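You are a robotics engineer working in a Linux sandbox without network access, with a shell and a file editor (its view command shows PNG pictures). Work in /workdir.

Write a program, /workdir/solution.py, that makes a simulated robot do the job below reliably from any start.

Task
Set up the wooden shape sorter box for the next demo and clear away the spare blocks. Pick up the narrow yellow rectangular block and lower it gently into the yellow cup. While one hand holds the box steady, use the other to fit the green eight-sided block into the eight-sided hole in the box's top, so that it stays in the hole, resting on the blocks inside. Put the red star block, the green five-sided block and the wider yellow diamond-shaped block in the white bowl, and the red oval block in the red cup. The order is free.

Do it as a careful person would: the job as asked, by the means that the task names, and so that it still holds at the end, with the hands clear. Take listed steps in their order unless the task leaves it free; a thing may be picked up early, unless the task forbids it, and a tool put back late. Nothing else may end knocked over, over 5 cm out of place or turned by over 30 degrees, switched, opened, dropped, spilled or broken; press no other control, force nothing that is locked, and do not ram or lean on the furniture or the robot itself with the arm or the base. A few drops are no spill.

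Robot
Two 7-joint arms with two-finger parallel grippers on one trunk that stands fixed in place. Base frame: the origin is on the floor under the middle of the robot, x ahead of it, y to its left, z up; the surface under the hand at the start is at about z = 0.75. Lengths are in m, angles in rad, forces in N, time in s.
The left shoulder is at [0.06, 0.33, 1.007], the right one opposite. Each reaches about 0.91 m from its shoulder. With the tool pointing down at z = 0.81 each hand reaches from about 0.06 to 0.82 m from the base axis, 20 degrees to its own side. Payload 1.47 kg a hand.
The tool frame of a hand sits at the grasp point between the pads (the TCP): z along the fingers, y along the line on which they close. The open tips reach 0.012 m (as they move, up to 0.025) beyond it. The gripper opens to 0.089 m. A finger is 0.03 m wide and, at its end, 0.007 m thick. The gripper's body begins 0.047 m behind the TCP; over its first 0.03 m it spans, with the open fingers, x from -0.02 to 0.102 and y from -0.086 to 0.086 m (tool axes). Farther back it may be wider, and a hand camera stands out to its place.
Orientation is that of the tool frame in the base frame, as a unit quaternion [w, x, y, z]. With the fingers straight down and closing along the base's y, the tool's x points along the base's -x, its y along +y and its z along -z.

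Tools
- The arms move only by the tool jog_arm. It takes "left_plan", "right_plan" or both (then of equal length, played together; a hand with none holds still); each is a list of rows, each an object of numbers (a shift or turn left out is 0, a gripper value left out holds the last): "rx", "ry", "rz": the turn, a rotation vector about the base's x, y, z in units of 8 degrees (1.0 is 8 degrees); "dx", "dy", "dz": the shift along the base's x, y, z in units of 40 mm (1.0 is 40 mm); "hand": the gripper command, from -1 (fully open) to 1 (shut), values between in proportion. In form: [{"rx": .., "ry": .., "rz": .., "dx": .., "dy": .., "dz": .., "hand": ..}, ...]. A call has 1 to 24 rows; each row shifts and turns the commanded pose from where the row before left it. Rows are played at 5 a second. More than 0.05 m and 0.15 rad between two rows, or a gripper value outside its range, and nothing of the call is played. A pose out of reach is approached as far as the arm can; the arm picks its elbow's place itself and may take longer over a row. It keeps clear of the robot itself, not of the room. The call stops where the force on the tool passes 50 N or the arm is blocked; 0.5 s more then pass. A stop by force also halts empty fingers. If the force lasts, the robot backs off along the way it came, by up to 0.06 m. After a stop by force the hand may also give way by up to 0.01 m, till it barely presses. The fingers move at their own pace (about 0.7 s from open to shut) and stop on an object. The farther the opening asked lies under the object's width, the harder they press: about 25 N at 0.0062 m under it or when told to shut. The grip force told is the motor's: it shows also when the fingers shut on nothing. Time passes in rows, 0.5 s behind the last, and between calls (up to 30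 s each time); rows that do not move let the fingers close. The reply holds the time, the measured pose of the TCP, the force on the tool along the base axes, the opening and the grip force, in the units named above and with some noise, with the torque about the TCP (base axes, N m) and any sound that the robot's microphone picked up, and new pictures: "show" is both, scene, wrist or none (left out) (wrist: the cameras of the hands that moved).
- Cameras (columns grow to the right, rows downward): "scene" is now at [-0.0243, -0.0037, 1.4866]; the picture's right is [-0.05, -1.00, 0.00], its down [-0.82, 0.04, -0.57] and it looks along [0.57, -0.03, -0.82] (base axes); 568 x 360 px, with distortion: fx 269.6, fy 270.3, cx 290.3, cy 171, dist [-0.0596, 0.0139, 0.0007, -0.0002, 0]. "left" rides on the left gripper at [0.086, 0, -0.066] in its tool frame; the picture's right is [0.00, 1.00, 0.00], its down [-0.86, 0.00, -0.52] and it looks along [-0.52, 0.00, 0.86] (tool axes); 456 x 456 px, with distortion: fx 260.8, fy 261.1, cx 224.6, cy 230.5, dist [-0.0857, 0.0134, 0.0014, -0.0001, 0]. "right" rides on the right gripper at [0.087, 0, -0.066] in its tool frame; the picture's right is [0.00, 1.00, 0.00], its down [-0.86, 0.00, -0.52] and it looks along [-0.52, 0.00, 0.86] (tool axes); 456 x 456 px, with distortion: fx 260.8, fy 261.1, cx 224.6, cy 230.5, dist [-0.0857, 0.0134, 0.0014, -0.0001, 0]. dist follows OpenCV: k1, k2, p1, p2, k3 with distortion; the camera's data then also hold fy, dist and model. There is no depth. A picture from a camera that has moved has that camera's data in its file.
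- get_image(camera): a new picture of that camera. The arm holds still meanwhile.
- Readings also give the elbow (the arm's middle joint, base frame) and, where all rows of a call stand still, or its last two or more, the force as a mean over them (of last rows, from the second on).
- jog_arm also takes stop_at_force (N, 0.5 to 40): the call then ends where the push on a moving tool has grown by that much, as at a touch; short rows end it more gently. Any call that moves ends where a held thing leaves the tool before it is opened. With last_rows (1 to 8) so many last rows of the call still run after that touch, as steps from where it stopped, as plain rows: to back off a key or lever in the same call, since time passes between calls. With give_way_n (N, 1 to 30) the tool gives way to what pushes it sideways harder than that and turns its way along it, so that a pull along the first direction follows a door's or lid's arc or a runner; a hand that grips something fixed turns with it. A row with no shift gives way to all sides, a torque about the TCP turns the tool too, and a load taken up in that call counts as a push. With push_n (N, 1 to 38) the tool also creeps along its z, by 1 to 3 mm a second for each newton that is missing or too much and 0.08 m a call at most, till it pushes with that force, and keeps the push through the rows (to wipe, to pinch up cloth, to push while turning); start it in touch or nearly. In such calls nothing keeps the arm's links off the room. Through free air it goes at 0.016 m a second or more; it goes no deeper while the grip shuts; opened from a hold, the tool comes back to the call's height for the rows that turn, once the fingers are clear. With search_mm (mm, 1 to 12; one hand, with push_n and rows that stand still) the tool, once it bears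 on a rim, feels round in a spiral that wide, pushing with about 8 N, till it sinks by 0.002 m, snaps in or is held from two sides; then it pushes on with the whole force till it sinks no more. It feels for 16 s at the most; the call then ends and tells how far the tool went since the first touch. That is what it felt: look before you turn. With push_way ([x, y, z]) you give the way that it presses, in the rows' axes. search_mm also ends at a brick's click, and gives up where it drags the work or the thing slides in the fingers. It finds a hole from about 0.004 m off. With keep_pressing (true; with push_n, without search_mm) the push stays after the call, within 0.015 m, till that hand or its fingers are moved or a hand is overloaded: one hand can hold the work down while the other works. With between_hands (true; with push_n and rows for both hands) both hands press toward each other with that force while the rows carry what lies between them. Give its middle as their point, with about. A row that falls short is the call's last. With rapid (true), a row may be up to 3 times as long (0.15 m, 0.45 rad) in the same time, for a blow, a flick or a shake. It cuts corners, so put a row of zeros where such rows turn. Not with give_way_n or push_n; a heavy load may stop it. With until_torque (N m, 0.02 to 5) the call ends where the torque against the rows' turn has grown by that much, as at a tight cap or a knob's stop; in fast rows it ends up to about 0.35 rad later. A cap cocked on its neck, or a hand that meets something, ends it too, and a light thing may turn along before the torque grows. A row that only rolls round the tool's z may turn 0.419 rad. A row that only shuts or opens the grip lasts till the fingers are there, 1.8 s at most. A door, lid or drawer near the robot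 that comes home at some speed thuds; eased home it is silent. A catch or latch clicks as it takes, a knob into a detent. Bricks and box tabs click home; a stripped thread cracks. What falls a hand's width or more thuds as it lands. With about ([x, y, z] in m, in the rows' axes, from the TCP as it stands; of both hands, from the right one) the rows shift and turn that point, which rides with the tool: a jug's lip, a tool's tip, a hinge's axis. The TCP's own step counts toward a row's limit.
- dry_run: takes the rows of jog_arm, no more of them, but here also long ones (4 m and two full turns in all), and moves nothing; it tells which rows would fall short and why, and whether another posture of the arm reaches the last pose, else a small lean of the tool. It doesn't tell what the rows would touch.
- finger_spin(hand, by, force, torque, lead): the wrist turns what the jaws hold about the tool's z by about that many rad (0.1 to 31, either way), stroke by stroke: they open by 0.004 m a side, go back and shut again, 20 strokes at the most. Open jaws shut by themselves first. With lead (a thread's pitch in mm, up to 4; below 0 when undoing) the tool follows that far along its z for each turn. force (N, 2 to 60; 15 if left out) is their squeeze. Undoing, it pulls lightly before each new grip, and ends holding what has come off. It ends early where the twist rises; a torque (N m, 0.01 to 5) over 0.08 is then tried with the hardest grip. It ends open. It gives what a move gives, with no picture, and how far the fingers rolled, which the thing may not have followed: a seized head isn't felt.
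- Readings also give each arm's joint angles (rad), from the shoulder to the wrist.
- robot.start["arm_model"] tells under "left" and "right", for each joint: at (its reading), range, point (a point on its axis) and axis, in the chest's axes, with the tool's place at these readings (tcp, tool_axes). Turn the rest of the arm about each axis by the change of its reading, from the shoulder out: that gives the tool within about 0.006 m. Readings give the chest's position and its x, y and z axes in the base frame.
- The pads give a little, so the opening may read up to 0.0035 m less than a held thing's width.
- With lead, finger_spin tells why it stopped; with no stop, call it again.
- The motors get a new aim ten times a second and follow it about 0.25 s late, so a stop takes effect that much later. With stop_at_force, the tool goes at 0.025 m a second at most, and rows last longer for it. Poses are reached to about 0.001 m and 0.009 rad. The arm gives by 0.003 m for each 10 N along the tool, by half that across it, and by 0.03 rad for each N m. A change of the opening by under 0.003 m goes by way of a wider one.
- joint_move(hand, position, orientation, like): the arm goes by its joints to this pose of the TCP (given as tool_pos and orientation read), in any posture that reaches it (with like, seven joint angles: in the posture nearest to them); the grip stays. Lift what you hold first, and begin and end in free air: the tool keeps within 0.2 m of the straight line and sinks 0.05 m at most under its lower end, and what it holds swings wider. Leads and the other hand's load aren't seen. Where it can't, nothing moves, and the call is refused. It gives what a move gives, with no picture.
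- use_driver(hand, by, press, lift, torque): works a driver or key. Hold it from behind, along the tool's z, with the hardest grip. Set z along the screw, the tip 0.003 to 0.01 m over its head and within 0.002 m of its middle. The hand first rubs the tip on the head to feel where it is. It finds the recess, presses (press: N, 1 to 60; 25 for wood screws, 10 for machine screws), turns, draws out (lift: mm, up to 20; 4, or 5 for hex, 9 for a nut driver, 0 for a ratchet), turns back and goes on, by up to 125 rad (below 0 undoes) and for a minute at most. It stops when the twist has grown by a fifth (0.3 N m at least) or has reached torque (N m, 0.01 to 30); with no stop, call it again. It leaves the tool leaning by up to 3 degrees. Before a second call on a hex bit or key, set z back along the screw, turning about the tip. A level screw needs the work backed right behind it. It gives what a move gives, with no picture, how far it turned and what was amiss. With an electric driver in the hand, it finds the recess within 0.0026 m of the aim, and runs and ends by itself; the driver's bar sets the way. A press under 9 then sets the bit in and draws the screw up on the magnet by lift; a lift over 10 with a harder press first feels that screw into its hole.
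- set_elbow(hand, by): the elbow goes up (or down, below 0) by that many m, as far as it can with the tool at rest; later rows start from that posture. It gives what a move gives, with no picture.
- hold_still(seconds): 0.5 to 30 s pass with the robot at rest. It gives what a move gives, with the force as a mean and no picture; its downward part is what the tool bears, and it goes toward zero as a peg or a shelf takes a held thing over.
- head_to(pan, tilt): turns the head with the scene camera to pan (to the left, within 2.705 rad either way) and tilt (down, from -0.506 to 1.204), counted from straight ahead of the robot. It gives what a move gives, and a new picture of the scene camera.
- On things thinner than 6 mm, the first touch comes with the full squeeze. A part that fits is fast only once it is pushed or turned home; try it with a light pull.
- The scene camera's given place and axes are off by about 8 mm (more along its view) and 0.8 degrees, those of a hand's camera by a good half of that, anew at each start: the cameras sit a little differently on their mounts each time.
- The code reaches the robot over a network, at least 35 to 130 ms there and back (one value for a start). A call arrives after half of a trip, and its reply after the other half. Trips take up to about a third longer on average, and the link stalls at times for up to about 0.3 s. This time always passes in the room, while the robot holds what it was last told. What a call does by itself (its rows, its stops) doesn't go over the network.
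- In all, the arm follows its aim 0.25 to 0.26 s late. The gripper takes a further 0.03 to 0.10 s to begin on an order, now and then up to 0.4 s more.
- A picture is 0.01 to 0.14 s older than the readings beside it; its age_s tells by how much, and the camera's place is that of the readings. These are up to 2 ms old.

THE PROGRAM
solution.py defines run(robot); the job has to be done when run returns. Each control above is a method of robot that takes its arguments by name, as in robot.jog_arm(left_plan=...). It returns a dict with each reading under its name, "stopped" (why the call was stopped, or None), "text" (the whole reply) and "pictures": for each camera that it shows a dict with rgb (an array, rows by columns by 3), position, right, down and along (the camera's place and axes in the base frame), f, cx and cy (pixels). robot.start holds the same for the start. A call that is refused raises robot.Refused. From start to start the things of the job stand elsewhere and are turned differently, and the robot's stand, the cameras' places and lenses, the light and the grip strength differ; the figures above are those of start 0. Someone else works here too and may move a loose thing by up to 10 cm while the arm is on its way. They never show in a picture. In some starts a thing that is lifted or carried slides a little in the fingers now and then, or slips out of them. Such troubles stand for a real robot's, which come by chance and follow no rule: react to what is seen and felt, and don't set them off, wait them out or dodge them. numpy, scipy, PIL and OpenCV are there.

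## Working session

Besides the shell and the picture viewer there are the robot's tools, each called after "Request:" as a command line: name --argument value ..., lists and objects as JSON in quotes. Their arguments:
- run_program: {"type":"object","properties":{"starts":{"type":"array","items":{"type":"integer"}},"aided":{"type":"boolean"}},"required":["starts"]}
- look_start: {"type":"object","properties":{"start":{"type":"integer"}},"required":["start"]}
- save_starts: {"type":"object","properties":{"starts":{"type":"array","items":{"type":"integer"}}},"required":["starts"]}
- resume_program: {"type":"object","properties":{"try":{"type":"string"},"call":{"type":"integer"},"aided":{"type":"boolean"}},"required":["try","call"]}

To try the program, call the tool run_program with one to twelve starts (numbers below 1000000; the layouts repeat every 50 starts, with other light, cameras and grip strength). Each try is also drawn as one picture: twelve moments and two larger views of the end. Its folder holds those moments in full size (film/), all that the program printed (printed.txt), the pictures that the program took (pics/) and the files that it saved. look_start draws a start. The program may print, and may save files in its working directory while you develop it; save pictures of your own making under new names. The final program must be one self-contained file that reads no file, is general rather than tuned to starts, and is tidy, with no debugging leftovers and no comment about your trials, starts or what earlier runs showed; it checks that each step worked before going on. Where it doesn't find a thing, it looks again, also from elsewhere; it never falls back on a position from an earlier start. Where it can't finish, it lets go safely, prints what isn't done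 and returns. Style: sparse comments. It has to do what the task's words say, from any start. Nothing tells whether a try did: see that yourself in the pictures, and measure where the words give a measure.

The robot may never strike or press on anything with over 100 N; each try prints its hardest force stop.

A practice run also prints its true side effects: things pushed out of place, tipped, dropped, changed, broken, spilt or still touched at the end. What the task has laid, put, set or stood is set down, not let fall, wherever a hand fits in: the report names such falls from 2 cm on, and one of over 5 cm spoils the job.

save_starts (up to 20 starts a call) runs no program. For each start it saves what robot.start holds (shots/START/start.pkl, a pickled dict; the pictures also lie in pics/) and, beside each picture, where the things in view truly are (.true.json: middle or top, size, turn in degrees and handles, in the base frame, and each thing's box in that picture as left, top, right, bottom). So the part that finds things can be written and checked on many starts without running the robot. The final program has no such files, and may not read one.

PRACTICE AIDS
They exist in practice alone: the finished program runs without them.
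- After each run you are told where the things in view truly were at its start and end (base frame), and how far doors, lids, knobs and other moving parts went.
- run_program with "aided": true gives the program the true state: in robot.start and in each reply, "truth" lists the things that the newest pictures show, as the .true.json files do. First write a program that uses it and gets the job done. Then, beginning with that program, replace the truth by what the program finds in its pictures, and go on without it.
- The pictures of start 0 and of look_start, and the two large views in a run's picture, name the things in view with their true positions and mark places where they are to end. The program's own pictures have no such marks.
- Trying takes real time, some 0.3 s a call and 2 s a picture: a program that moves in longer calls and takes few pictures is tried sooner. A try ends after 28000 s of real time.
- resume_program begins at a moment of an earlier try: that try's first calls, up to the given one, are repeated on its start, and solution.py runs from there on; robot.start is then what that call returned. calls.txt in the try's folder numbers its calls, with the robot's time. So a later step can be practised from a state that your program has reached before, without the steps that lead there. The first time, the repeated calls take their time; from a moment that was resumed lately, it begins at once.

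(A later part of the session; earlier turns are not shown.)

```bash
cd /workdir && sed -n 1040,1330p solution.py
```

```text
        points, joints = carry_to(poses, local), posture(hand.side, poses)[3]
        forearm = np.linspace(joints[1], joints[2], 8)
        over_table = (points[:, own, 2] - margins[own]).min(1) - TABLE
        cost = np.where(over_table < 0.001, np.inf, excess(over_table, 0.006, -0.006))
        for thing in self.world.obstacles():
            if forearm[..., 2].min() < thing.top + 0.08:
                room = thing.room(forearm).min(0)
                cost += np.where(room < 0.055, np.inf, 3 * excess(room, 0.08, -0.025))
            near = ((points[..., 2] < thing.top + 0.022)
                    & (norm(points[..., :2] - thing.centre[:2]) < thing.shape.radius + 0.05))
            if thing.name == skip or not near.any():
                continue
            entered = (thing.beside(poses) < 0) & (thing.name not in GOALS)
            near &= own | ~entered[:, None]
            room = np.ones(near.shape)
            room[near] = thing.room(points[near], np.broadcast_to(entered[:, None], near.shape)[near])
            room = (room - margins).min(1)
            cost[room < np.where(entered, -0.004, 0.001)] = np.inf
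            room -= 0.004 * (thing.name in self.world.stowed)
            cost += 3 * excess(room, 0.012, -0.012) + excess(room, 0.004, -0.003)
        return cost + near_gear(points[:, margins > 0])

    def costs(self, hand, poses, opening, held=None, skip=None):
        """The costs of coming straight down to poses; a hand is loath to give up its aim."""
        cost = np.maximum(strain(hand.side, poses), strain(hand.side, poses + 0.03 * RISE))
        able = cost < np.inf
        if able.any():
            cost[able] += self.crowding(hand, poses[able], opening, held, skip)
        cost += excess(norm((poses - PARKED[self.other(hand).side])[:, :2]), 0.22, -0.06)
        for pose in hand.shunned:
            cost += 3 * np.exp(-(norm((poses - pose)[:, :3]) / 0.012) ** 2)
            cost += 3 * np.exp(-(apart(poses, pose) / 0.08) ** 2)
        return cost - 1.5 * (apart(poses, hand.aim) < 0.018)

    def spots(self, name, goal):
        """Places in a goal, or else on the table, for a block, each with a cost; and the yaws to try there."""
        yaws = np.arange(24) * np.pi / 12
        if goal is None:
            things = [thing for thing in self.world.obstacles() if thing.name != name]
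            room = np.min([thing.beside(FREE_SPOTS) - 0.05 * (thing.name == "box") for thing in things], 0)
            home = self.world.things.get(GOALS[name])
            takers = [min(SHOULDER.values(), key=lambda at: norm(home.centre - at))] if home else SHOULDER.values()
            far = np.max([norm(FREE_SPOTS - at[:2]) for at in takers], 0)
            cost = excess(room, 0.1, -0.03) + excess(far, 0.58, 0.08)
            best = np.argsort(cost)[:24]
            return FREE_SPOTS[best], cost[best], yaws[::2]
        if goal.name == "box":
            return goal.to_base(at_height([HOLE], 0))[:, :2], np.zeros(1), bearing(goal.axes[:, 0]) + yaws[::3]
        if goal.name != "bowl":
            offsets = np.r_[[[0, 0]], ring(8, 0.002), ring(12, 0.0045)]
            return goal.centre[:2] + offsets, excess(norm(offsets), 0, 0.006), yaws
        offsets = np.concatenate([ring(18, radius) for radius in (0.018, 0.025, 0.032, 0.04)])
        places, inside = goal.centre[:2] + offsets, self.world.contents("bowl")
        cost = ((norm(offsets) - (0.018 if len(inside) == 2 else 0.027)) / 0.012) ** 2
        if len(inside) == 1:
            cost += norm(places - inside[0].centre[:2]) / 0.006 - 7
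        return places, cost, yaws

    def placements(self, grasp, held, goal):
        """Ways to set a held block down in a goal, or on the table if that is None; the cheapest come first."""
        places, place_costs, yaws = self.spots(held.name, goal)
        i, j = np.divmod(np.arange(len(places) * len(yaws)), len(yaws))
        centres, axes = at_height(places[i], 0), (about_z(yaws) @ grasp.rest)[j]
        corners = held.shape.corners @ np.swapaxes(axes, 1, 2) + centres[:, None]
        level = TABLE if goal is None else SEAT if goal.name == "box" else goal.floor(corners)
        centres[:, 2] = (level - corners[..., 2]).max(1)
        tools = axes @ held.axes.T
        poses = poses_from(grasp.hand.side, centres - tools @ held.centre, tools)
        cost, clear = place_costs[i], 0.0
        if goal and goal.name == "box":
            if abs(grasp.rest[2, 2]) < 0.9:
                return
            tips = carry_to(poses, gripper_points(grasp.width)[0])[..., 2].min(1)
            lift = np.maximum(BOX_TOP + 0.0015 - tips, 0)
            poses[:, 2], centres[:, 2], clear = poses[:, 2] + lift, centres[:, 2] + lift, 0.012
            cost = cost + excess(lift, 0.012, 0.005)
        elif goal:
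            cost = cost + excess(centres[:, 2] + corners[..., 2].min(1), goal.floor(goal.centre), 0.015)
        cost = cost + self.costs(grasp.hand, poses + clear * RISE, grasp.width + RELEASE_PLAY, held, held.name)
        for k in np.argsort(cost)[:np.isfinite(cost).sum()]:
            yield Plan(grasp.hand, poses[k], cost[k], Thing(held.name, centres[k], axes[k]), grasp.width)

    def grasp(self, block, goal):
        """The best grasp on a block, given where it has to go; it may be one for setting it aside first."""
        known = self.known.setdefault((block.name, len(self.world.stowed), *(goal.centre // 0.02)), {})

        def onward(grasp, goal):
            key = (grasp.hand.side, goal is None, round(grasp.width, 3), *np.abs(grasp.held().axes[:, 2]).round(1),
                   *np.round([tool_axes(grasp.pose)[2, 0], grasp.rest[2, 2] ** 2], 2))
            if key not in known:
                plans = self.placements(grasp, grasp.held(), goal)
                fits = goal and goal.name == "box"
                plan = self.steadying(plans, holds[self.other(grasp.hand)]) if fits else next(plans, None)
                known[key] = plan.cost if plan else np.inf
            return known[key]

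        holds = {hand: self.holds(hand, goal) for hand in self.hands if goal.name == "box"}
        grasps = [grasp for hand in self.hands for grasp in grasps_on(hand, block)]
        for hand in self.hands:
            own = [grasp for grasp in grasps if grasp.hand is hand]
            for width in {round(grasp.width, 3) for grasp in own}:
                alike = [grasp for grasp in own if round(grasp.width, 3) == width]
                costs = self.costs(hand, np.array([grasp.pose for grasp in alike]), width + GRASP_PLAY, skip=block.name)
                for grasp, cost in zip(alike, costs):
                    grasp.cost += cost
        standing = Thing.resting(block.name, block.centre)
        eventual = min(onward(grasp, goal) for hand in self.hands for grasp in grasps_on(hand, standing))
        if eventual == np.inf:
            return None
        best = None
        for grasp in sorted(grasps, key=lambda plan: plan.cost):
            if grasp.cost + eventual >= (best.cost if best else np.inf):
                break
            aside = eventual + (5 if abs(grasp.rest[2, 2]) > 0.9 else 9)
            grasp.direct = onward(grasp, goal) < aside or onward(grasp, goal) < aside + onward(grasp, None)
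            grasp.cost += onward(grasp, goal) if grasp.direct else aside + onward(grasp, None)
            best = cheapest([best, grasp])
        return best

    def holds(self, hand, box):
        mark, way, lean, flip = np.array(list(itertools.product(
            range(len(HOLDS)), np.arange(24) * np.pi / 12, (0.35, 0.55, 0.75, 0.95, 1.15), (0, np.pi)))).T
        axes = tool_axes(np.c_[np.zeros((len(way), 3)), way + flip, lean[:, None] * heading(way)])
        touch = box.to_base(at_height(HOLDS, box.shape.height / 2))[mark.astype(int)]
        poses = poses_from(hand.side, touch - fingers_edge(axes), axes)
        # The wrist stays on its own side of the other arm.
        across, wrists = SHOULDER[self.other(hand).side], poses[:, :3] - HAND_LENGTH * axes[..., 2]
        beside = -hand.sign * np.cross(wrists - across, unit(box.centre - across))[:, 2]
        poses, costs = poses[beside > 0.08], (excess(lean, 0.55, 0.5) + excess(beside, 0.17, -0.06))[beside > 0.08]
        costs += self.costs(hand, poses + 0.012 * RISE, 0.0)
        return poses[costs < 6], costs[costs < 6]

    def steadying(self, fittings, holds):
        """The best of the ways to fit the octagon, with the hold on the box that goes best with it."""
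        pairs, (poses, costs) = [], holds
        for fitting in fittings if len(poses) else []:
            fitter, hand = fitting.hand, self.other(fitting.hand)
            there = arm_balls(hand.side, poses, 0.0)
            room = np.min([room_between(there, arm_balls(fitter.side, fitting.pose + up * RISE, fitting.width))
                           for up in (0, FITTING_WAIT)], 0)
            total = np.where(room > 0.01, fitting.cost + costs + 5 * excess(room, 0.055, -0.04), np.inf)
            pairs.append(Plan(hand, poses[total.argmin()], total.min(), fitting=fitting))
        return cheapest(pairs)

    def route(self, hand, goal):
        """A way to a goal, over all that stands near it or may have been moved there, and round the other arm."""
        other, routes = self.other(hand), []
        other_arm = arm_balls(other.side, other.pose, other.opening)
        local = np.r_[gripper_points(hand.opening)[0], hand.held.corners if hand.held else np.zeros((0, 3))]
        middle, aside = (hand.pose + goal) / 2, np.array([0, 0.14 * hand.sign, 0, 0, 0, 0])
        drawn_back = np.r_[min(middle[0], 0.42), np.clip(middle[1], -0.3, 0.25), middle[2:]]
        for via in ([], [drawn_back], [goal + aside], [hand.pose + aside]):
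            swept = carry_to(waypoints([hand.pose, *via, goal], 0.04) * (1 - RISE), local)
            tops = [thing.top for thing in self.world.obstacles() if thing.beside(swept[:, ::5]).min() < 0.1]
            tops.append(TABLE + 0.062 if "box" in self.world.things else BOX_TOP + 0.04)
            lowest = max(tops) + 0.025 - swept[..., 2].min()
            for height in np.maximum(sorted((hand.pose[2], goal[2]), reverse=True), lowest):
                route = [within_reach(hand.side, np.r_[pose[:2], height, pose[3:]]) for pose in (hand.pose, *via, goal)]
                poses = waypoints([hand.pose, *route, goal], 0.03)
                room = room_between(arm_balls(hand.side, poses, hand.opening), other_arm)
                cost = 5 * excess(room, 0.055, -0.04).max() + near_gear(carry_to(poses, local)).max()
                if room.min() > min(0.005, room[0] - 0.002):
                    routes.append((cost + 0.3 * len(via) + 0.01 * len(routes), route + [goal]))
        if not routes:
            raise Setback("the other arm is in the way")
        return min(routes, key=lambda entry: entry[0])[1]


# ---------------------------------------------------------------- the job

LOOKOUTS = {"left": [(0.42, 0.22, 1.12, 0, 0.3, 0), (0.58, 0.08, 1.12, 0, 0.3, 0), (0.58, 0.08, 1.1, 0, 0.65, 0)],
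            "right": [(0.42, -0.24, 1.12, 0, 0.3, 0), (0.6, -0.26, 1.12, 0, 0.3, 0), (0.58, -0.2, 1.1, 0, 0.65, 0)]}
MORE_LOOKOUTS = {"left": [(0.33, 0.05, 1.05, 0, 0.3, 0), (0.45, 0.36, 1.05, -0.5, 0.3, -0.1),
                          (0.7, 0.12, 1.05, -0.4, 0.45, -0.1), (0.52, 0.0, 1.03, 0, 0.4, 0)],
                 "right": [(0.33, -0.12, 1.03, 0.3, 0.3, 0), (0.45, -0.45, 1.03, 0, 0.3, 0),
                           (0.72, -0.38, 1.03, 0, 0.45, 0), (0.72, -0.1, 1.03, 0.3, 0.45, 0.1)]}
MOST_SETBACKS = 20


def lookout(hand, place, height=1.03):
    yaw = bearing(place[:2] - SHOULDER[hand.side][:2])
    return within_reach(hand.side, np.r_[place[:2] - 0.06 * heading(yaw), height, yaw, 0.3 * heading(yaw)])


class Job:
    def __init__(self, robot):
        self.robot, self.world = robot, World()
        self.hands = [Hand(robot, "left"), Hand(robot, "right")]
        self.planner = Planner(self.world, self.hands)
        self.troubles, self.setbacks, self.laid = (Setback, robot.Refused), 0, set()

    def run(self):
        for hand in self.hands:
            self.park(hand)
        views = [view for hand in self.hands for view in self.survey(hand)]
        for view in views:
            self.world.find_holders(view)
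        for view in views:
            self.world.see(view)
        for name in list(GOALS) * 3:
            if name not in self.world.done and self.setbacks < MOST_SETBACKS:
                self.transfer(name)

    def finish(self):
        self.put_away()
        for hand in self.hands * 2:
            try:
                self.park(hand)
            except self.troubles as trouble:
                print(f"The {hand.side} hand was not parked: {trouble}.")
        for name, goal in GOALS.items():
            if name not in self.world.done:
                print(f"Not done: the {name} block is not in the {goal}.")

    # -------------------------------------------------------- moving and looking

    def carrier(self):
        return next((hand for hand in self.hands if hand.held), None)

    def travel(self, hand, goal, tolerance=0.005):
        goal = within_reach(hand.side, goal)
        route = self.planner.route(hand, goal) if apart(hand.pose * (1 - RISE), goal * (1 - RISE)) > 0.02 else [goal]
        hand.go(route, tolerance, 0.03 if hand.held else 0.04)

    def rise(self, hand, height):
        hand.go([within_reach(hand.side, hand.pose + height * RISE)], step=0.02)

    def park(self, hand):
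        if apart(hand.pose, PARKED[hand.side]) > 0.02:
            self.travel(hand, PARKED[hand.side], 0.015)
            if hand.twist > 0.7:
                hand.unwind(PARKED_JOINTS)

    def bring(self, hand, pose):
        self.park(self.planner.other(hand))
        if hand.twist > (2.4 if hand.held else 1.5) and norm((hand.pose - pose)[:2]) > 0.1:
            self.park(hand)
        self.travel(hand, pose)

    def look(self, hand, level=None):
        view = View(hand.snap(), hand.mount)
        if hand.held:
            hand.regard(view, level)
        carried = [self.carrier().carried().corners] if self.carrier() else []
        view.blind = view.hands = view.silhouette(hand.parts()[:8] + self.planner.other(hand).parts() + carried, 3)
        self.world.see(view)
        return view

    def survey(self, hand):
        """A first look over the bench, whose pictures also serve to calibrate the hand's camera."""
        hand.grip(WIDEST)
        pictures, parts = [], []
        for pose in LOOKOUTS[hand.side] + MORE_LOOKOUTS[hand.side]:
            self.bring(hand, pose)
            pictures.append(hand.snap())
            parts.append(hand.parts()[:8])
            if len(pictures) >= len(LOOKOUTS[hand.side]) and hand.calibrate(pictures):
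                break
        return [View(picture, hand.mount, fingers) for picture, fingers in zip(pictures, parts)]

    def nearest_hand(self, place):
        def effort(hand):
            return norm(place - SHOULDER[hand.side]) + 0.3 * norm(place - hand.pose[:3])

        return self.carrier() or min(self.hands, key=effort)

    def look_into(self, name, hand=None):
        for _ in range(3):
            place = self.find(name).centre
            hand = hand or self.nearest_hand(place)
            aside = np.array([0, 0.1 * hand.sign, 0]) * (name == "box")
            self.bring(hand, lookout(hand, place + aside, self.find(name).top + 0.14))
            view = self.look(hand)
            if name in self.world.things and norm(self.world.things[name].centre - place) < 0.02:
                return view
        raise Setback(f"the {name} did not keep still")

    def vantages(self, name):
        """Hands and poses from which to look for a thing: first round its last place, then all over the bench."""
        near = self.world.last_seen.get(name)
        if near is not None:
            hand = self.nearest_hand(near)
            for offset in np.r_[[[0, 0]], ring(3, 0.13)]:
                yield hand, lookout(hand, np.clip(near[:2] + offset, [0.33, -0.5], [0.8, 0.33]), 1.05)
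        for table in (LOOKOUTS, MORE_LOOKOUTS):
            for hand in [self.carrier()] if self.carrier() else self.hands:
                yield from ((hand, pose) for pose in table[hand.side])

    def find(self, name):
        for count, (hand, pose) in enumerate(self.vantages(name)):
            if name in GOALS and name not in self.world.things and count == 1:
```

```bash
cd /workdir && sed -n 1330,1590p solution.py
```

```text
            if name in GOALS and name not in self.world.things and count == 1:
                found = self.world.find_in_goal(self.look_into(GOALS[name]), name)
                if found:
                    self.world.things.setdefault(name, found)
            if name in self.world.things:
                break
            self.bring(hand, pose)
            self.look(hand)
        if name not in self.world.things:
            raise NotFound(f"the {name} was not found")
        return self.world.things[name]

    def approach(self, make_plan, heights):
        """Brings a hand down over its planned pose in stages, looking and planning anew at each."""
        stage = 0
        for looks in range(11):
            self.find("box")
            plan = make_plan()
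            if not plan:
                return None
            hand, hand.aim = plan.hand, plan.pose
            miss = apart(hand.pose, within_reach(hand.side, plan.pose + heights[stage] * RISE))
            if miss > 0.025 or not looks:
                stage = 0
            elif stage < len(heights) - 1:
                stage += 1
            elif miss < 0.01:
                return plan
            self.bring(hand, plan.pose + heights[stage] * RISE)
            if not hand.held:
                hand.grip(plan.width + GRASP_PLAY)
            self.look(hand)
        raise Setback("the target did not keep still")

    # -------------------------------------------------------- the steps

    def transfer(self, name):
        """Takes a block to its goal, by way of the table where one grasp won't do."""
        limit = self.setbacks + 4
        for _ in range(12):
            hand = self.carrier()
            try:
                if name in self.world.stowed:
                    self.world.review(self.look_into(GOALS[name]), GOALS[name])
                elif not hand:
                    if self.setbacks > limit - 4:
                        self.look_into(name)
                        self.look_into(GOALS[name])
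                    self.pick(name)
                elif hand.held.name != name or not hand.grasp.direct:
                    self.set_down(hand, None)
                elif name == "octagon":
                    self.fit(hand)
                else:
                    self.set_down(hand, GOALS[name])
            except self.troubles as trouble:
                print(f"{name}: {trouble}.")
                self.regroup()
                if isinstance(trouble, NotFound):
                    break
            if name in self.world.done or self.setbacks >= limit:
                break
        self.put_away()

    def regroup(self):
        self.setbacks += 1
        for hand in sorted(self.hands, key=lambda each: each.held is None):
            if apart(hand.pose, PARKED[hand.side]) > 0.02:
                hand.shunned.append(hand.aim)
            if hand.pose[2] < 1.0:
                with contextlib.suppress(*self.troubles):
                    hand.move([within_reach(hand.side, hand.pose + 0.06 * RISE)], 0.01)
            if hand.grasp and not hand.held:
                self.world.last_seen[self.world.held] = at_height(hand.pose, TABLE)
                self.world.held = hand.grasp = None
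        self.robot.hold_still(seconds=1.5)

    def put_away(self):
        """Sets a block that is still held down on a free spot, or at last on whatever is under it."""
        for attempt in range(4):
            hand = self.carrier()
            try:
                if hand and attempt < 3:
                    self.set_down(hand, None)
                elif hand:
                    hand.lower(hand.pose - (hand.carried().bottom - TABLE + 0.01) * RISE, 4)
                    self.let_go(hand, None)
                    self.rise(hand, 0.06)
            except self.troubles:
                self.regroup()

    def pick(self, name):
        def make_plan():
            block = self.find(name)
            plan = self.planner.grasp(block, self.world.things.get(goal.name, goal))
            if self.world.in_goal(block) and (name in self.laid or not plan):
                self.world.stow(block)
                return None
            if not plan:
                raise Setback("no grasp has room")
            return plan

        goal = self.find(GOALS[name])
        grasp = self.approach(make_plan, (0.14, 0.03))
        if not grasp:
            return
        hand = grasp.hand
        hand.move([grasp.pose + 0.022 * RISE], 0.01)
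        if hand.lower(grasp.pose, 5) and hand.pose[2] > grasp.pose[2] + 0.003:
            raise Setback("the fingers met something")
        hand.grip(0.0)
        if not -0.009 < hand.opening - grasp.width < 0.004:
            hand.grip(max(hand.opening, grasp.width) + GRASP_PLAY)
            raise Setback("the fingers did not close on it")
        hand.hold(self.world.things.pop(name))
        hand.grasp, self.world.held = grasp, name
        self.laid.discard(name)
        self.look(hand, grasp.block.centre[2])
        self.rise(hand, 0.06)

    def let_go(self, hand, goal):
        block = hand.carried()
        hand.held = hand.grasp = self.world.held = None
        hand.loosen(LEAST_PLAY if goal in CUPS else RELEASE_PLAY + 0.001)
        if goal:
            self.world.stow(block, seen=False)
            self.laid.add(block.name)
        else:
            self.world.things[block.name] = Thing.resting(block.name, block.centre, block.axes)

    def set_down(self, hand, goal):
        def make_plan():
            plan = next(self.planner.placements(hand.grasp, hand.held, goal and self.find(goal)), None)
            if not plan:
                hand.grasp.direct = False
                raise Setback("there is no room to set it down")
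            return plan

        rim = SHAPES[goal].height if goal else 0.02
        plan = self.approach(make_plan, (0.15, rim + 0.018))
        hand.move([plan.pose + (rim + 0.004) * RISE], 0.01)
        inward = np.zeros(6)
        if goal:
            inward[:2] = 0.003 * unit(self.world.things[goal].centre - plan.block.centre)[:2]
        for attempt in range(3):
            pose = plan.pose + attempt * inward
            if not hand.lower(pose + 0.008 * RISE, 4 + attempt):
                hand.lower(pose - 0.01 * RISE, 3, 0.0015)
            if hand.pose[2] < pose[2] + 0.008 + 0.002 * attempt:
                break
        else:
            raise Setback("it met something on the way down")
        self.let_go(hand, goal)
        if goal in CUPS:
            self.slip_out(hand, self.world.things[goal])
        self.rise(hand, rim + 0.02)
        if goal:
            self.world.review(self.look_into(goal, hand), goal)

    def slip_out(self, hand, cup):
        """Begins to lift the fingers; if the cup clings to them, sets it back and lets go a little higher."""
        for _ in range(3):
            start = hand.pose
            hand.move([start + 0.01 * RISE], 0.005)
            view = View(hand.snap(), hand.mount, hand.parts()[:8])
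            if refine(view, cup).score > refine(view, cup.moved((hand.pose - start)[:3])).score:
                return
            hand.lower(start, 4)
            hand.grip(0.0)
            hand.move([start + 0.004 * RISE])
            hand.loosen(LEAST_PLAY)

    def fit(self, hand):
        helper = self.planner.other(hand)

        def fittings():
            plans = list(self.planner.placements(hand.grasp, hand.held, self.find("box")))
            if not plans:
                hand.grasp.direct = False
                raise Setback("the hole can't be reached with this grasp")
            return plans

        def make_plan():
            nonlocal steadying
            steadying = self.planner.steadying(fittings(), self.planner.holds(helper, self.find("box")))
            if not steadying:
                hand.grasp.direct = False
                raise Setback("the hands have no room together")
            return steadying.fitting

        def look_again(fitting):
            self.look(hand)
            plan = "box" in self.world.things and min(fittings(), key=lambda each: apart(each.pose, fitting.pose))
            if not plan or apart(plan.pose, fitting.pose) > 0.012:
                raise Setback("the box or the block has moved")
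            return plan

        steadying = None
        fitting = self.approach(make_plan, (FITTING_WAIT,))
        helper.grip(0.0)
        self.travel(helper, steadying.pose + 0.025 * RISE, 0.003)
        fitting = look_again(fitting)
        self.press(helper, steadying.pose)
        for height in (0.035, 0.014):
            hand.move([fitting.pose + (BOX_TOP - fitting.block.bottom + height) * RISE], 0.01)
            fitting = look_again(fitting)
        self.feel_in(hand, fitting)
        self.let_go(hand, "box")
        for _ in range(3):
            self.rise(hand, BOX_TOP + 0.07 - hand.pose[2])
            self.world.review(self.look(hand), "box")
            stuck = [block for block in self.world.contents("box") if block.bottom > SEAT + 0.006]
            if not stuck or self.push_home(hand, stuck[0]):
                break
        else:
            print("Not done: the octagon block is stuck above its seat.")
        self.rise(helper, 0.03)

    def feel_in(self, hand, fitting):
        """Lowers the octagon into its hole; where it touches the rim instead, it tries the next likeliest place."""
        offsets, rim = shifts_within(0.004, 0.0005)[:, 0], BOX_TOP - fitting.block.bottom
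        chance = np.exp(-0.5 * (norm(offsets) / 0.0015) ** 2)
        for _ in range(12):
            pose = fitting.pose + np.r_[offsets[chance.argmax()], 0, 0, 0, 0]
            above = pose + (rim + 0.004) * RISE
            hand.move([hand.pose + (above - hand.pose) * RISE, above], 0.005)
            hand.lower(pose + (rim - 0.005) * RISE, 5, 0.001)
            if hand.pose[2] < pose[2] + rim - 0.002:
                hand.lower(pose, 8, 0.002)
            if hand.pose[2] < pose[2] + 0.004:
                return
            chance *= 1 - np.exp(-(norm(offsets - (hand.pose - fitting.pose)[:2]) / 0.0015) ** 4)
        raise Setback("it did not go into the hole")

    def push_home(self, hand, block):
        """Presses lightly on a block that has stuck in its hole; tells whether it went all the way."""
        opening = hand.opening
        hand.grip(0.0)
        pose = np.r_[at_height(block.centre, SEAT + block.shape.height) - fingers_edge(hand.axes), hand.pose[3:]]
        hand.go([np.r_[pose[:2], hand.pose[2:]]])
        hand.lower(pose, 10, 0.003)
        home = hand.pose[2] < pose[2] + 0.003
        self.rise(hand, 0.03)
        hand.grip(opening)
        return home

    def press(self, hand, pose):
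        if not hand.lower(pose - 0.008 * RISE, 4, 0.002) or abs(hand.pose[2] - pose[2]) > 0.008:
            raise Setback("the box's top was not where it was seen")
        hand.play([{"dz": 0.0}] * 6, push_n=10, push_way=[0, 0, -1], keep_pressing=True)
        if hand.support < 3:
            raise Setback("the hand found no hold on the box")


def run(robot):
    job = Job(robot)
    try:
        job.run()
    except Exception as trouble:
        print(f"Stopped: {trouble}.")
    job.finish()
```

Request:
run_program --starts '[40,41,42,43,44,45,46,47,48,49]' --aided false

```text
start 40: the program ran to its end; ended at 355 s after 189 calls; force stops 0; side effects: none; picture: runs/025_start40/film.png
truly, at the start (base frame, m): rectangle block middle [0.644, 0.095, 0.913], turned -107.0 degrees; cup yellow top [0.709, -0.191, 0.754], turned 8.0 degrees; shape sorter box middle [0.68, 0.131, 0.821], turned -91.0 degrees; octagon block middle [0.5, 0.216, 0.77], turned 65.0 degrees; octagon hole top [0.649, 0.159, 0.886], turned -91.0 degrees; star block middle [0.428, 0.036, 0.77], turned -80.0 degrees; bowl top [0.367, -0.437, 0.757], turned 154.0 degrees; pentagon block middle [0.315, -0.075, 0.77], turned -59.0 degrees; diamond block middle [0.473, -0.066, 0.77], turned 102.0 degrees; oval block middle [0.311, -0.2, 0.77], turned 9.0 degrees; cup red top [0.653, -0.479, 0.754], turned -14.0 degrees; clover block middle [0.641, 0.158, 0.839], turned -1.0 degrees; hexagon block middle [0.641, 0.158, 0.805], turned -91.0 degrees
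truly, at the end (base frame, m): rectangle block middle [0.71, -0.189, 0.774], turned -45.0 degrees; cup yellow top [0.709, -0.191, 0.754], turned 8.0 degrees; shape sorter box middle [0.68, 0.131, 0.821], turned -91.0 degrees; octagon block middle [0.65, 0.159, 0.876], turned -136.0 degrees; octagon hole top [0.649, 0.159, 0.886], turned -91.0 degrees; star block middle [0.366, -0.413, 0.782], turned 4.0 degrees; bowl top [0.373, -0.435, 0.757], turned 151.0 degrees; pentagon block middle [0.404, -0.424, 0.79], turned -106.0 degrees; diamond block middle [0.374, -0.45, 0.777], turned 23.0 degrees; oval block middle [0.652, -0.48, 0.774], turned -105.0 degrees; cup red top [0.653, -0.479, 0.754], turned -14.0 degrees; bowl middle [0.373, -0.435, 0.778], turned 151.0 degrees; round peg middle [0.471, -0.59, 0.784], turned -90.0 degrees; square peg middle [0.471, -0.64, 0.784], turned -90.0 degrees; sorting tray middle [0.436, -0.65, 0.762], turned -90.0 degrees; hexagonal peg middle [0.471, -0.69, 0.784], turned -90.0 degrees
truly, parts that move: sliding lid slides from 0 (shut) to 120 (open) mm: -0 at the start, -0 to -0 on the way, -0 at the end; controller turret turns from 0 (shut) to -50 (open) degrees: 0 at the start, 0 to 0 on the way, 0 at the end

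start 41: the program ran to its end; ended at 397 s after 212 calls; force stops 0; side effects: none; picture: runs/025_start41/film.png
truly, at the start (base frame, m): rectangle block middle [0.514, 0.229, 0.913], turned 146.0 degrees; cup yellow top [0.741, -0.054, 0.754], turned 33.0 degrees; shape sorter box middle [0.538, 0.184, 0.821], turned 162.0 degrees; octagon block middle [0.437, 0.336, 0.77], turned -101.0 degrees; octagon hole top [0.574, 0.205, 0.886], turned 162.0 degrees; star block middle [0.416, -0.199, 0.77], turned 89.0 degrees; bowl top [0.574, -0.272, 0.757], turned -110.0 degrees; pentagon block middle [0.458, -0.045, 0.77], turned 135.0 degrees; diamond block middle [0.583, -0.099, 0.77], turned 151.0 degrees; oval block middle [0.553, 0.048, 0.77], turned -88.0 degrees; cup red top [0.727, -0.276, 0.754], turned 72.0 degrees; clover block middle [0.575, 0.214, 0.839], turned -108.0 degrees; triangle block middle [0.491, 0.155, 0.779], turned -164.0 degrees; sliding lid middle [0.596, 0.164, 0.829], slid to -0.0 (shut 0.0, open 0.12); hexagon block middle [0.575, 0.214, 0.805], turned 162.0 degrees; trapezoid block middle [0.56, 0.132, 0.779], turned -18.0 degrees
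truly, at the end (base frame, m): rectangle block middle [0.743, -0.052, 0.774], turned 120.0 degrees; cup yellow top [0.741, -0.053, 0.754], turned 33.0 degrees; shape sorter box middle [0.538, 0.184, 0.821], turned 162.0 degrees; octagon block middle [0.574, 0.205, 0.876], turned -63.0 degrees; octagon hole top [0.574, 0.205, 0.886], turned 162.0 degrees; star block middle [0.585, -0.252, 0.782], turned 105.0 degrees; bowl top [0.571, -0.263, 0.757], turned -111.0 degrees; pentagon block middle [0.55, -0.247, 0.783], turned 58.0 degrees; diamond block middle [0.567, -0.281, 0.779], turned 159.0 degrees; oval block middle [0.729, -0.277, 0.774], turned -107.0 degrees; cup red top [0.727, -0.276, 0.754], turned 72.0 degrees; round peg middle [0.535, -0.523, 0.784], turned -90.0 degrees; square peg middle [0.535, -0.573, 0.784], turned -90.0 degrees; sorting tray middle [0.5, -0.583, 0.762], turned -90.0 degrees; hexagonal peg middle [0.535, -0.623, 0.784], turned -90.0 degrees
truly, parts that move: sliding lid slides from 0 (shut) to 120 (open) mm: -0 at the start, -0 to -0 on the way, -0 at the end

start 42: the program ran to its end; ended at 334 s after 187 calls; force stops 0; side effects: none; picture: runs/025_start42/film.png
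truly, at the start (base frame, m): rectangle block middle [0.374, 0.188, 0.913], turned 59.0 degrees; cup yellow top [0.673, -0.106, 0.754], turned 153.0 degrees; shape sorter box middle [0.331, 0.161, 0.821], turned 75.0 degrees; octagon block middle [0.467, 0.272, 0.77], turned 99.0 degrees; octagon hole top [0.354, 0.126, 0.886], turned 75.0 degrees; star block middle [0.507, 0.007, 0.77], turned 12.0 degrees; bowl top [0.371, -0.404, 0.757], turned -81.0 degrees; pentagon block middle [0.567, -0.32, 0.77], turned -144.0 degrees; diamond block middle [0.536, -0.103, 0.77], turned 163.0 degrees; oval block middle [0.414, -0.267, 0.77], turned 162.0 degrees; cup red top [0.655, -0.228, 0.754], turned 81.0 degrees; clover block middle [0.363, 0.125, 0.839], turned 165.0 degrees; sliding lid middle [0.315, 0.102, 0.829], slid to -0.0 (shut 0.0, open 0.12); square block middle [0.363, 0.125, 0.774], turned 75.0 degrees; parallelogram block middle [0.38, 0.178, 0.779], turned 79.0 degrees; trapezoid block middle [0.281, 0.136, 0.779], turned -105.0 degrees
truly, at the end (base frame, m): rectangle block middle [0.675, -0.106, 0.774], turned 104.0 degrees; cup yellow top [0.673, -0.106, 0.754], turned 153.0 degrees; shape sorter box middle [0.331, 0.161, 0.821], turned 75.0 degrees; octagon block middle [0.354, 0.127, 0.876], turned 75.0 degrees; octagon hole top [0.354, 0.126, 0.886], turned 75.0 degrees; star block middle [0.353, -0.427, 0.782], turned -162.0 degrees; bowl top [0.371, -0.413, 0.757], turned -82.0 degrees; pentagon block middle [0.394, -0.436, 0.787], turned 178.0 degrees; diamond block middle [0.382, -0.401, 0.778], turned 136.0 degrees; oval block middle [0.655, -0.228, 0.774], turned 104.0 degrees; round peg middle [0.374, -0.54, 0.784], turned -90.0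 degrees; square peg middle [0.374, -0.59, 0.784], turned -90.0 degrees; bowl middle [0.371, -0.413, 0.778], turned -82.0 degrees; hexagonal peg middle [0.374, -0.64, 0.784], turned -90.0 degrees; sorting tray middle [0.339, -0.6, 0.762], turned -90.0 degrees; peg board middle [0.559, -0.6, 0.765], turned -90.0 degrees
truly, parts that move: sliding lid slides from 0 (shut) to 120 (open) mm: -0 at the start, -0 to -0 on the way, -0 at the end

start 43: the program ran to its end; ended at 350 s after 185 calls; force stops 0; side effects: none; picture: runs/025_start43/film.png
truly, at the start (base frame, m): rectangle block middle [0.447, 0.12, 0.913], turned 8.0 degrees; cup yellow top [0.557, 0.14, 0.754], turned -99.0 degrees; shape sorter box middle [0.399, 0.137, 0.821], turned 24.0 degrees; octagon block middle [0.64, 0.225, 0.77], turned 76.0 degrees; octagon hole top [0.386, 0.097, 0.886], turned 24.0 degrees; star block middle [0.315, -0.058, 0.77], turned -70.0 degrees; bowl top [0.384, -0.347, 0.757], turned 120.0 degrees; pentagon block middle [0.559, -0.263, 0.77], turned -14.0 degrees; diamond block middle [0.405, -0.115, 0.77], turned 143.0 degrees; oval block middle [0.549, -0.165, 0.77], turned 23.0 degrees; cup red top [0.557, -0.397, 0.754], turned -129.0 degrees; clover block middle [0.391, 0.09, 0.839], turned 114.0 degrees; sliding lid middle [0.343, 0.113, 0.829], slid to -0.0 (shut 0.0, open 0.12); hexagon block middle [0.391, 0.09, 0.805], turned 24.0 degrees; parallelogram block middle [0.443, 0.11, 0.779], turned 28.0 degrees; square block middle [0.391, 0.09, 0.774], turned 24.0 degrees
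truly, at the end (base frame, m): rectangle block middle [0.557, 0.14, 0.774], turned -61.0 degrees; cup yellow top [0.557, 0.14, 0.754], turned -99.0 degrees; shape sorter box middle [0.399, 0.137, 0.821], turned 24.0 degrees; octagon block middle [0.386, 0.098, 0.876], turned 69.0 degrees; octagon hole top [0.386, 0.097, 0.886], turned 24.0 degrees; star block middle [0.362, -0.361, 0.781], turned -27.0 degrees; bowl top [0.377, -0.348, 0.757], turned 119.0 degrees; pentagon block middle [0.362, -0.317, 0.793], turned -89.0 degrees; diamond block middle [0.392, -0.341, 0.777], turned 149.0 degrees; oval block middle [0.559, -0.398, 0.774], turned 30.0 degrees; round peg middle [0.435, -0.506, 0.784], turned -90.0 degrees; square peg middle [0.435, -0.556, 0.784], turned -90.0 degrees; hexagonal peg middle [0.435, -0.606, 0.784], turned -90.0 degrees; sorting tray middle [0.4, -0.566, 0.762], turned -90.0 degrees; bowl middle [0.377, -0.348, 0.778], turned 119.0 degrees; nesting cup middle [0.557, -0.397, 0.781], turned -129.0 degrees
truly, parts that move: sliding lid slides from 0 (shut) to 120 (open) mm: -0 at the start, -0 to -0 on the way, -0 at the end; controller turret turns from 0 (shut) to -50 (open) degrees: 0 at the start, 0 to 0 on the way, 0 at the end

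start 44: the program ran to its end; ended at 385 s after 204 calls; force stops 0; side effects: none; picture: runs/025_start44/film.png
truly, at the start (base frame, m): rectangle block middle [0.744, 0.226, 0.913], turned -161.0 degrees; cup yellow top [0.746, 0.048, 0.754], turned -22.0 degrees; shape sorter box middle [0.794, 0.219, 0.821], turned -145.0 degrees; octagon block middle [0.54, 0.299, 0.77], turned 39.0 degrees; octagon hole top [0.799, 0.261, 0.886], turned -145.0 degrees; star block middle [0.579, 0.065, 0.77], turned -11.0 degrees; bowl top [0.569, -0.307, 0.757], turned 88.0 degrees; pentagon block middle [0.612, -0.096, 0.77], turned 151.0 degrees; diamond block middle [0.757, -0.114, 0.77], turned 2.0 degrees; oval block middle [0.535, 0.146, 0.77], turned 141.0 degrees; cup red top [0.765, -0.276, 0.754], turned -151.0 degrees
truly, at the end (base frame, m): rectangle block middle [0.747, 0.048, 0.774], turned -120.0 degrees; cup yellow top [0.746, 0.048, 0.754], turned -22.0 degrees; shape sorter box middle [0.794, 0.219, 0.821], turned -145.0 degrees; octagon block middle [0.799, 0.26, 0.876], turned -55.0 degrees; octagon hole top [0.799, 0.261, 0.886], turned -145.0 degrees; star block middle [0.541, -0.312, 0.782], turned 31.0 degrees; bowl top [0.563, -0.311, 0.757], turned 86.0 degrees; pentagon block middle [0.57, -0.34, 0.787], turned -85.0 degrees; diamond block middle [0.576, -0.303, 0.777], turned -72.0 degrees; oval block middle [0.767, -0.274, 0.774], turned 106.0 degrees; round peg middle [0.591, -0.49, 0.784], turned -90.0 degrees; sorting tray middle [0.556, -0.55, 0.762], turned -90.0 degrees; square peg middle [0.591, -0.54, 0.784], turned -90.0 degrees
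truly, parts that move: sliding lid slides from 0 (shut) to 120 (open) mm: -0 at the start, -0 to -0 on the way, -0 at the end; controller turret turns from 0 (shut) to -50 (open) degrees: 0 at the start, 0 to 0 on the way, 0 at the end; controller upper arm turns from 0 (shut) to 30 (open) degrees: -0 at the start, -0 to -0 on the way, -0 at the end

start 45: the program ran to its end; ended at 344 s after 183 calls; force stops 0; side effects: none; picture: runs/025_start45/film.png
truly, at the start (base frame, m): rectangle block middle [0.655, 0.194, 0.913], turned 38.0 degrees; cup yellow top [0.736, -0.103, 0.754], turned 140.0 degrees; shape sorter box middle [0.605, 0.185, 0.821], turned 54.0 degrees; octagon block middle [0.38, 0.103, 0.77], turned -154.0 degrees; octagon hole top [0.614, 0.144, 0.886], turned 54.0 degrees; star block middle [0.517, 0.011, 0.77], turned -70.0 degrees; bowl top [0.679, -0.373, 0.757], turned -62.0 degrees; pentagon block middle [0.505, -0.086, 0.77], turned -167.0 degrees; diamond block middle [0.445, -0.192, 0.77], turned -133.0 degrees; oval block middle [0.417, 0.012, 0.77], turned 63.0 degrees; round power plug middle [0.668, 0.521, 0.771], turned -100.0 degrees; network plug middle [0.672, 0.497, 0.776], turned -100.0 degrees; controller turret middle [0.834, 0.492, 0.944], turned to 0.0 degrees (shut 0.0, open -50.0)
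truly, at the end (base frame, m): rectangle block middle [0.74, -0.106, 0.774], turned 60.0 degrees; cup yellow top [0.738, -0.105, 0.754], turned 140.0 degrees; shape sorter box middle [0.605, 0.185, 0.821], turned 54.0 degrees; octagon block middle [0.614, 0.145, 0.876], turned 144.0 degrees; octagon hole top [0.614, 0.144, 0.886], turned 54.0 degrees; star block middle [0.691, -0.39, 0.781], turned -136.0 degrees; bowl top [0.682, -0.372, 0.757], turned -62.0 degrees; pentagon block middle [0.709, -0.351, 0.793], turned -144.0 degrees; diamond block middle [0.669, -0.36, 0.778], turned -162.0 degrees; oval block middle [0.746, -0.208, 0.774], turned 105.0 degrees; cup red top [0.746, -0.208, 0.754], turned -90.0 degrees; round peg middle [0.528, -0.54, 0.784], turned -90.0 degrees; square peg middle [0.528, -0.59, 0.784], turned -90.0 degrees; sorting tray middle [0.493, -0.6, 0.762], turned -90.0 degrees; hexagonal peg middle [0.528, -0.64, 0.784], turned -90.0 degrees
truly, parts that move: controller turret turns from 0 (shut) to -50 (open) degrees: 0 at the start, 0 to 0 on the way, 0 at the end; sliding lid slides from 0 (shut) to 120 (open) mm: -0 at the start, -0 to -0 on the way, -0 at the end

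start 46: the program ran to its end; ended at 340 s after 180 calls; force stops 0; side effects: none; picture: runs/025_start46/film.png
truly, at the start (base frame, m): rectangle block middle [0.644, 0.152, 0.913], turned 83.0 degrees; shape sorter box middle [0.615, 0.11, 0.821], turned 99.0 degrees; octagon block middle [0.389, 0.165, 0.77], turned -48.0 degrees; octagon hole top [0.651, 0.087, 0.886], turned 99.0 degrees; star block middle [0.531, -0.068, 0.77], turned -118.0 degrees; bowl top [0.516, -0.332, 0.757], turned 123.0 degrees; pentagon block middle [0.623, -0.047, 0.77], turned -163.0 degrees; diamond block middle [0.372, -0.322, 0.77], turned 94.0 degrees; oval block middle [0.45, 0.117, 0.77], turned -167.0 degrees; cup red top [0.719, -0.28, 0.754], turned -46.0 degrees; bowl middle [0.516, -0.332, 0.778], turned 123.0 degrees; sliding lid middle [0.624, 0.05, 0.829], slid to -0.0 (shut 0.0, open 0.12)
truly, at the end (base frame, m): rectangle block middle [0.757, 0.098, 0.774], turned 90.0 degrees; cup yellow top [0.757, 0.098, 0.754], turned -22.0 degrees; shape sorter box middle [0.615, 0.11, 0.821], turned 99.0 degrees; octagon block middle [0.65, 0.088, 0.876], turned -36.0 degrees; octagon hole top [0.651, 0.087, 0.886], turned 99.0 degrees; star block middle [0.507, -0.311, 0.781], turned 171.0 degrees; bowl top [0.508, -0.33, 0.757], turned 122.0 degrees; pentagon block middle [0.484, -0.338, 0.785], turned -77.0 degrees; diamond block middle [0.519, -0.343, 0.778], turned 14.0 degrees; oval block middle [0.717, -0.281, 0.774], turned 73.0 degrees; round peg middle [0.529, -0.49, 0.784], turned -90.0 degrees; square peg middle [0.529, -0.54, 0.784], turned -90.0 degrees; sorting tray middle [0.494, -0.55, 0.762], turned -90.0 degrees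; hexagonal peg middle [0.529, -0.59, 0.784], turned -90.0 degrees; bowl middle [0.508, -0.33, 0.778], turned 122.0 degrees
truly, parts that move: sliding lid slides from 0 (shut) to 120 (open) mm: -0 at the start, -0 to -0 on the way, -0 at the end

start 47: the program ran to its end; ended at 469 s after 241 calls; force stops 0; side effects: none; picture: runs/025_start47/film.png
truly, at the start (base frame, m): rectangle block middle [0.842, 0.123, 0.913], turned 16.0 degrees; cup yellow top [0.623, 0.033, 0.754], turned -46.0 degrees; shape sorter box middle [0.792, 0.134, 0.821], turned 31.0 degrees; octagon block middle [0.493, 0.099, 0.77], turned -49.0 degrees; octagon hole top [0.785, 0.092, 0.886], turned 31.0 degrees; star block middle [0.413, 0.163, 0.77], turned -20.0 degrees; bowl top [0.734, -0.372, 0.757], turned 12.0 degrees; pentagon block middle [0.78, -0.071, 0.77], turned -55.0 degrees; diamond block middle [0.559, -0.093, 0.77], turned 44.0 degrees; oval block middle [0.533, 0.018, 0.77], turned 145.0 degrees; cup red top [0.807, -0.164, 0.754], turned -179.0 degrees
truly, at the end (base frame, m): rectangle block middle [0.626, 0.033, 0.774], turned -106.0 degrees; shape sorter box middle [0.792, 0.134, 0.821], turned 31.0 degrees; octagon block middle [0.493, 0.099, 0.77], turned -49.0 degrees; octagon hole top [0.785, 0.092, 0.886], turned 31.0 degrees; star block middle [0.727, -0.404, 0.781], turned 26.0 degrees; bowl top [0.732, -0.382, 0.757], turned 4.0 degrees; pentagon block middle [0.764, -0.379, 0.788], turned -60.0 degrees; diamond block middle [0.729, -0.367, 0.777], turned 9.0 degrees; oval block middle [0.808, -0.164, 0.774], turned 103.0 degrees; cup red top [0.807, -0.164, 0.754], turned -179.0 degrees; round peg middle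 [0.577, -0.54, 0.784], turned -90.0 degrees; square peg middle [0.577, -0.59, 0.784], turned -90.0 degrees; sorting tray middle [0.542, -0.6, 0.762], turned -90.0 degrees
truly, parts that move: sliding lid slides from 0 (shut) to 120 (open) mm: -0 at the start, -0 to -0 on the way, -0 at the end; controller turret turns from 0 (shut) to -50 (open) degrees: 0 at the start, 0 to 0 on the way, 0 at the end
rectangle: no grasp has room.
octagon: no grasp has room.
octagon: no grasp has room.
octagon: no grasp has room.
octagon: no grasp has room.
octagon: no grasp has room.
octagon: no grasp has room.
octagon: no grasp has room.
octagon: no grasp has room.
octagon: no grasp has room.
octagon: no grasp has room.
octagon: no grasp has room.
octagon: no grasp has room.
Not done: the octagon block is not in the box.

start 48: the program ran to its end; ended at 376 s after 209 calls; force stops 0; side effects: none; picture: runs/025_start48/film.png
truly, at the start (base frame, m): rectangle block middle [0.711, 0.086, 0.913], turned -11.0 degrees; cup yellow top [0.748, -0.053, 0.754], turned 120.0 degrees; shape sorter box middle [0.672, 0.118, 0.821], turned 5.0 degrees; octagon block middle [0.361, 0.117, 0.77], turned -157.0 degrees; octagon hole top [0.647, 0.084, 0.886], turned 5.0 degrees; star block middle [0.45, -0.066, 0.77], turned 60.0 degrees; bowl top [0.636, -0.292, 0.757], turned 138.0 degrees; pentagon block middle [0.348, -0.266, 0.77], turned 50.0 degrees; diamond block middle [0.397, -0.371, 0.77], turned 61.0 degrees; oval block middle [0.592, -0.007, 0.77], turned 110.0 degrees; cup red top [0.65, -0.461, 0.754], turned -58.0 degrees; round power plug middle [0.668, 0.471, 0.771], turned -100.0 degrees
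truly, at the end (base frame, m): rectangle block middle [0.752, -0.054, 0.774], turned 90.0 degrees; cup yellow top [0.748, -0.053, 0.754], turned 120.0 degrees; shape sorter box middle [0.672, 0.118, 0.821], turned 5.0 degrees; octagon block middle [0.647, 0.085, 0.876], turned 140.0 degrees; octagon hole top [0.647, 0.084, 0.886], turned 5.0 degrees; star block middle [0.64, -0.263, 0.781], turned 130.0 degrees; pentagon block middle [0.605, -0.271, 0.788], turned 14.0 degrees; diamond block middle [0.633, -0.299, 0.777], turned 15.0 degrees; oval block middle [0.651, -0.462, 0.774], turned 73.0 degrees; cup red top [0.65, -0.461, 0.754], turned -58.0 degrees; round peg middle [0.527, -0.59, 0.784], turned -90.0 degrees; square peg middle [0.527, -0.64, 0.784], turned -90.0 degrees; sorting tray middle [0.492, -0.65, 0.762], turned -90.0 degrees; hexagonal peg middle [0.527, -0.69, 0.784], turned -90.0 degrees
truly, parts that move: sliding lid slides from 0 (shut) to 120 (open) mm: -0 at the start, -0 to -0 on the way, -0 at the end

start 49: the program ran to its end; ended at 393 s after 214 calls; force stops 0; side effects: none; picture: runs/025_start49/film.png
truly, at the start (base frame, m): rectangle block middle [0.538, 0.012, 0.913], turned -100.0 degrees; cup yellow top [0.399, 0.008, 0.754], turned -12.0 degrees; shape sorter box middle [0.569, 0.052, 0.821], turned -84.0 degrees; octagon block middle [0.393, 0.097, 0.77], turned -124.0 degrees; octagon hole top [0.535, 0.076, 0.886], turned -84.0 degrees; star block middle [0.522, -0.118, 0.77], turned 167.0 degrees; bowl top [0.488, -0.408, 0.757], turned -116.0 degrees; pentagon block middle [0.418, -0.125, 0.77], turned -154.0 degrees; diamond block middle [0.48, -0.22, 0.77], turned -114.0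 degrees; oval block middle [0.35, -0.191, 0.77], turned -33.0 degrees; clover block middle [0.526, 0.074, 0.839], turned 6.0 degrees; nesting cup middle [0.399, 0.008, 0.78], turned -12.0 degrees; hexagon block middle [0.526, 0.074, 0.805], turned -84.0 degrees; sliding lid middle [0.563, 0.113, 0.829], slid to -0.0 (shut 0.0, open 0.12); parallelogram block middle [0.53, 0.018, 0.779], turned -80.0 degrees; square block middle [0.526, 0.074, 0.774], turned -84.0 degrees
truly, at the end (base frame, m): rectangle block middle [0.399, 0.011, 0.774], turned -150.0 degrees; cup yellow top [0.4, 0.009, 0.754], turned -12.0 degrees; shape sorter box middle [0.569, 0.052, 0.821], turned -84.0 degrees; octagon block middle [0.535, 0.075, 0.876], turned -39.0 degrees; octagon hole top [0.535, 0.076, 0.886], turned -84.0 degrees; star block middle [0.478, -0.438, 0.782], turned -118.0 degrees; bowl top [0.478, -0.415, 0.757], turned -119.0 degrees; pentagon block middle [0.448, -0.411, 0.787], turned -162.0 degrees; diamond block middle [0.487, -0.402, 0.777], turned 160.0 degrees; oval block middle [0.651, -0.22, 0.774], turned -77.0 degrees; round peg middle [0.36, -0.59, 0.784], turned -90.0 degrees; square peg middle [0.36, -0.64, 0.784], turned -90.0 degrees; hexagonal peg middle [0.36, -0.69, 0.784], turned -90.0 degrees; sorting tray middle [0.325, -0.65, 0.762], turned -90.0 degrees; bowl middle [0.477, -0.415, 0.778], turned -119.0 degrees
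truly, parts that move: sliding lid slides from 0 (shut) to 120 (open) mm: -0 at the start, -0 to -0 on the way, -0 at the end
```

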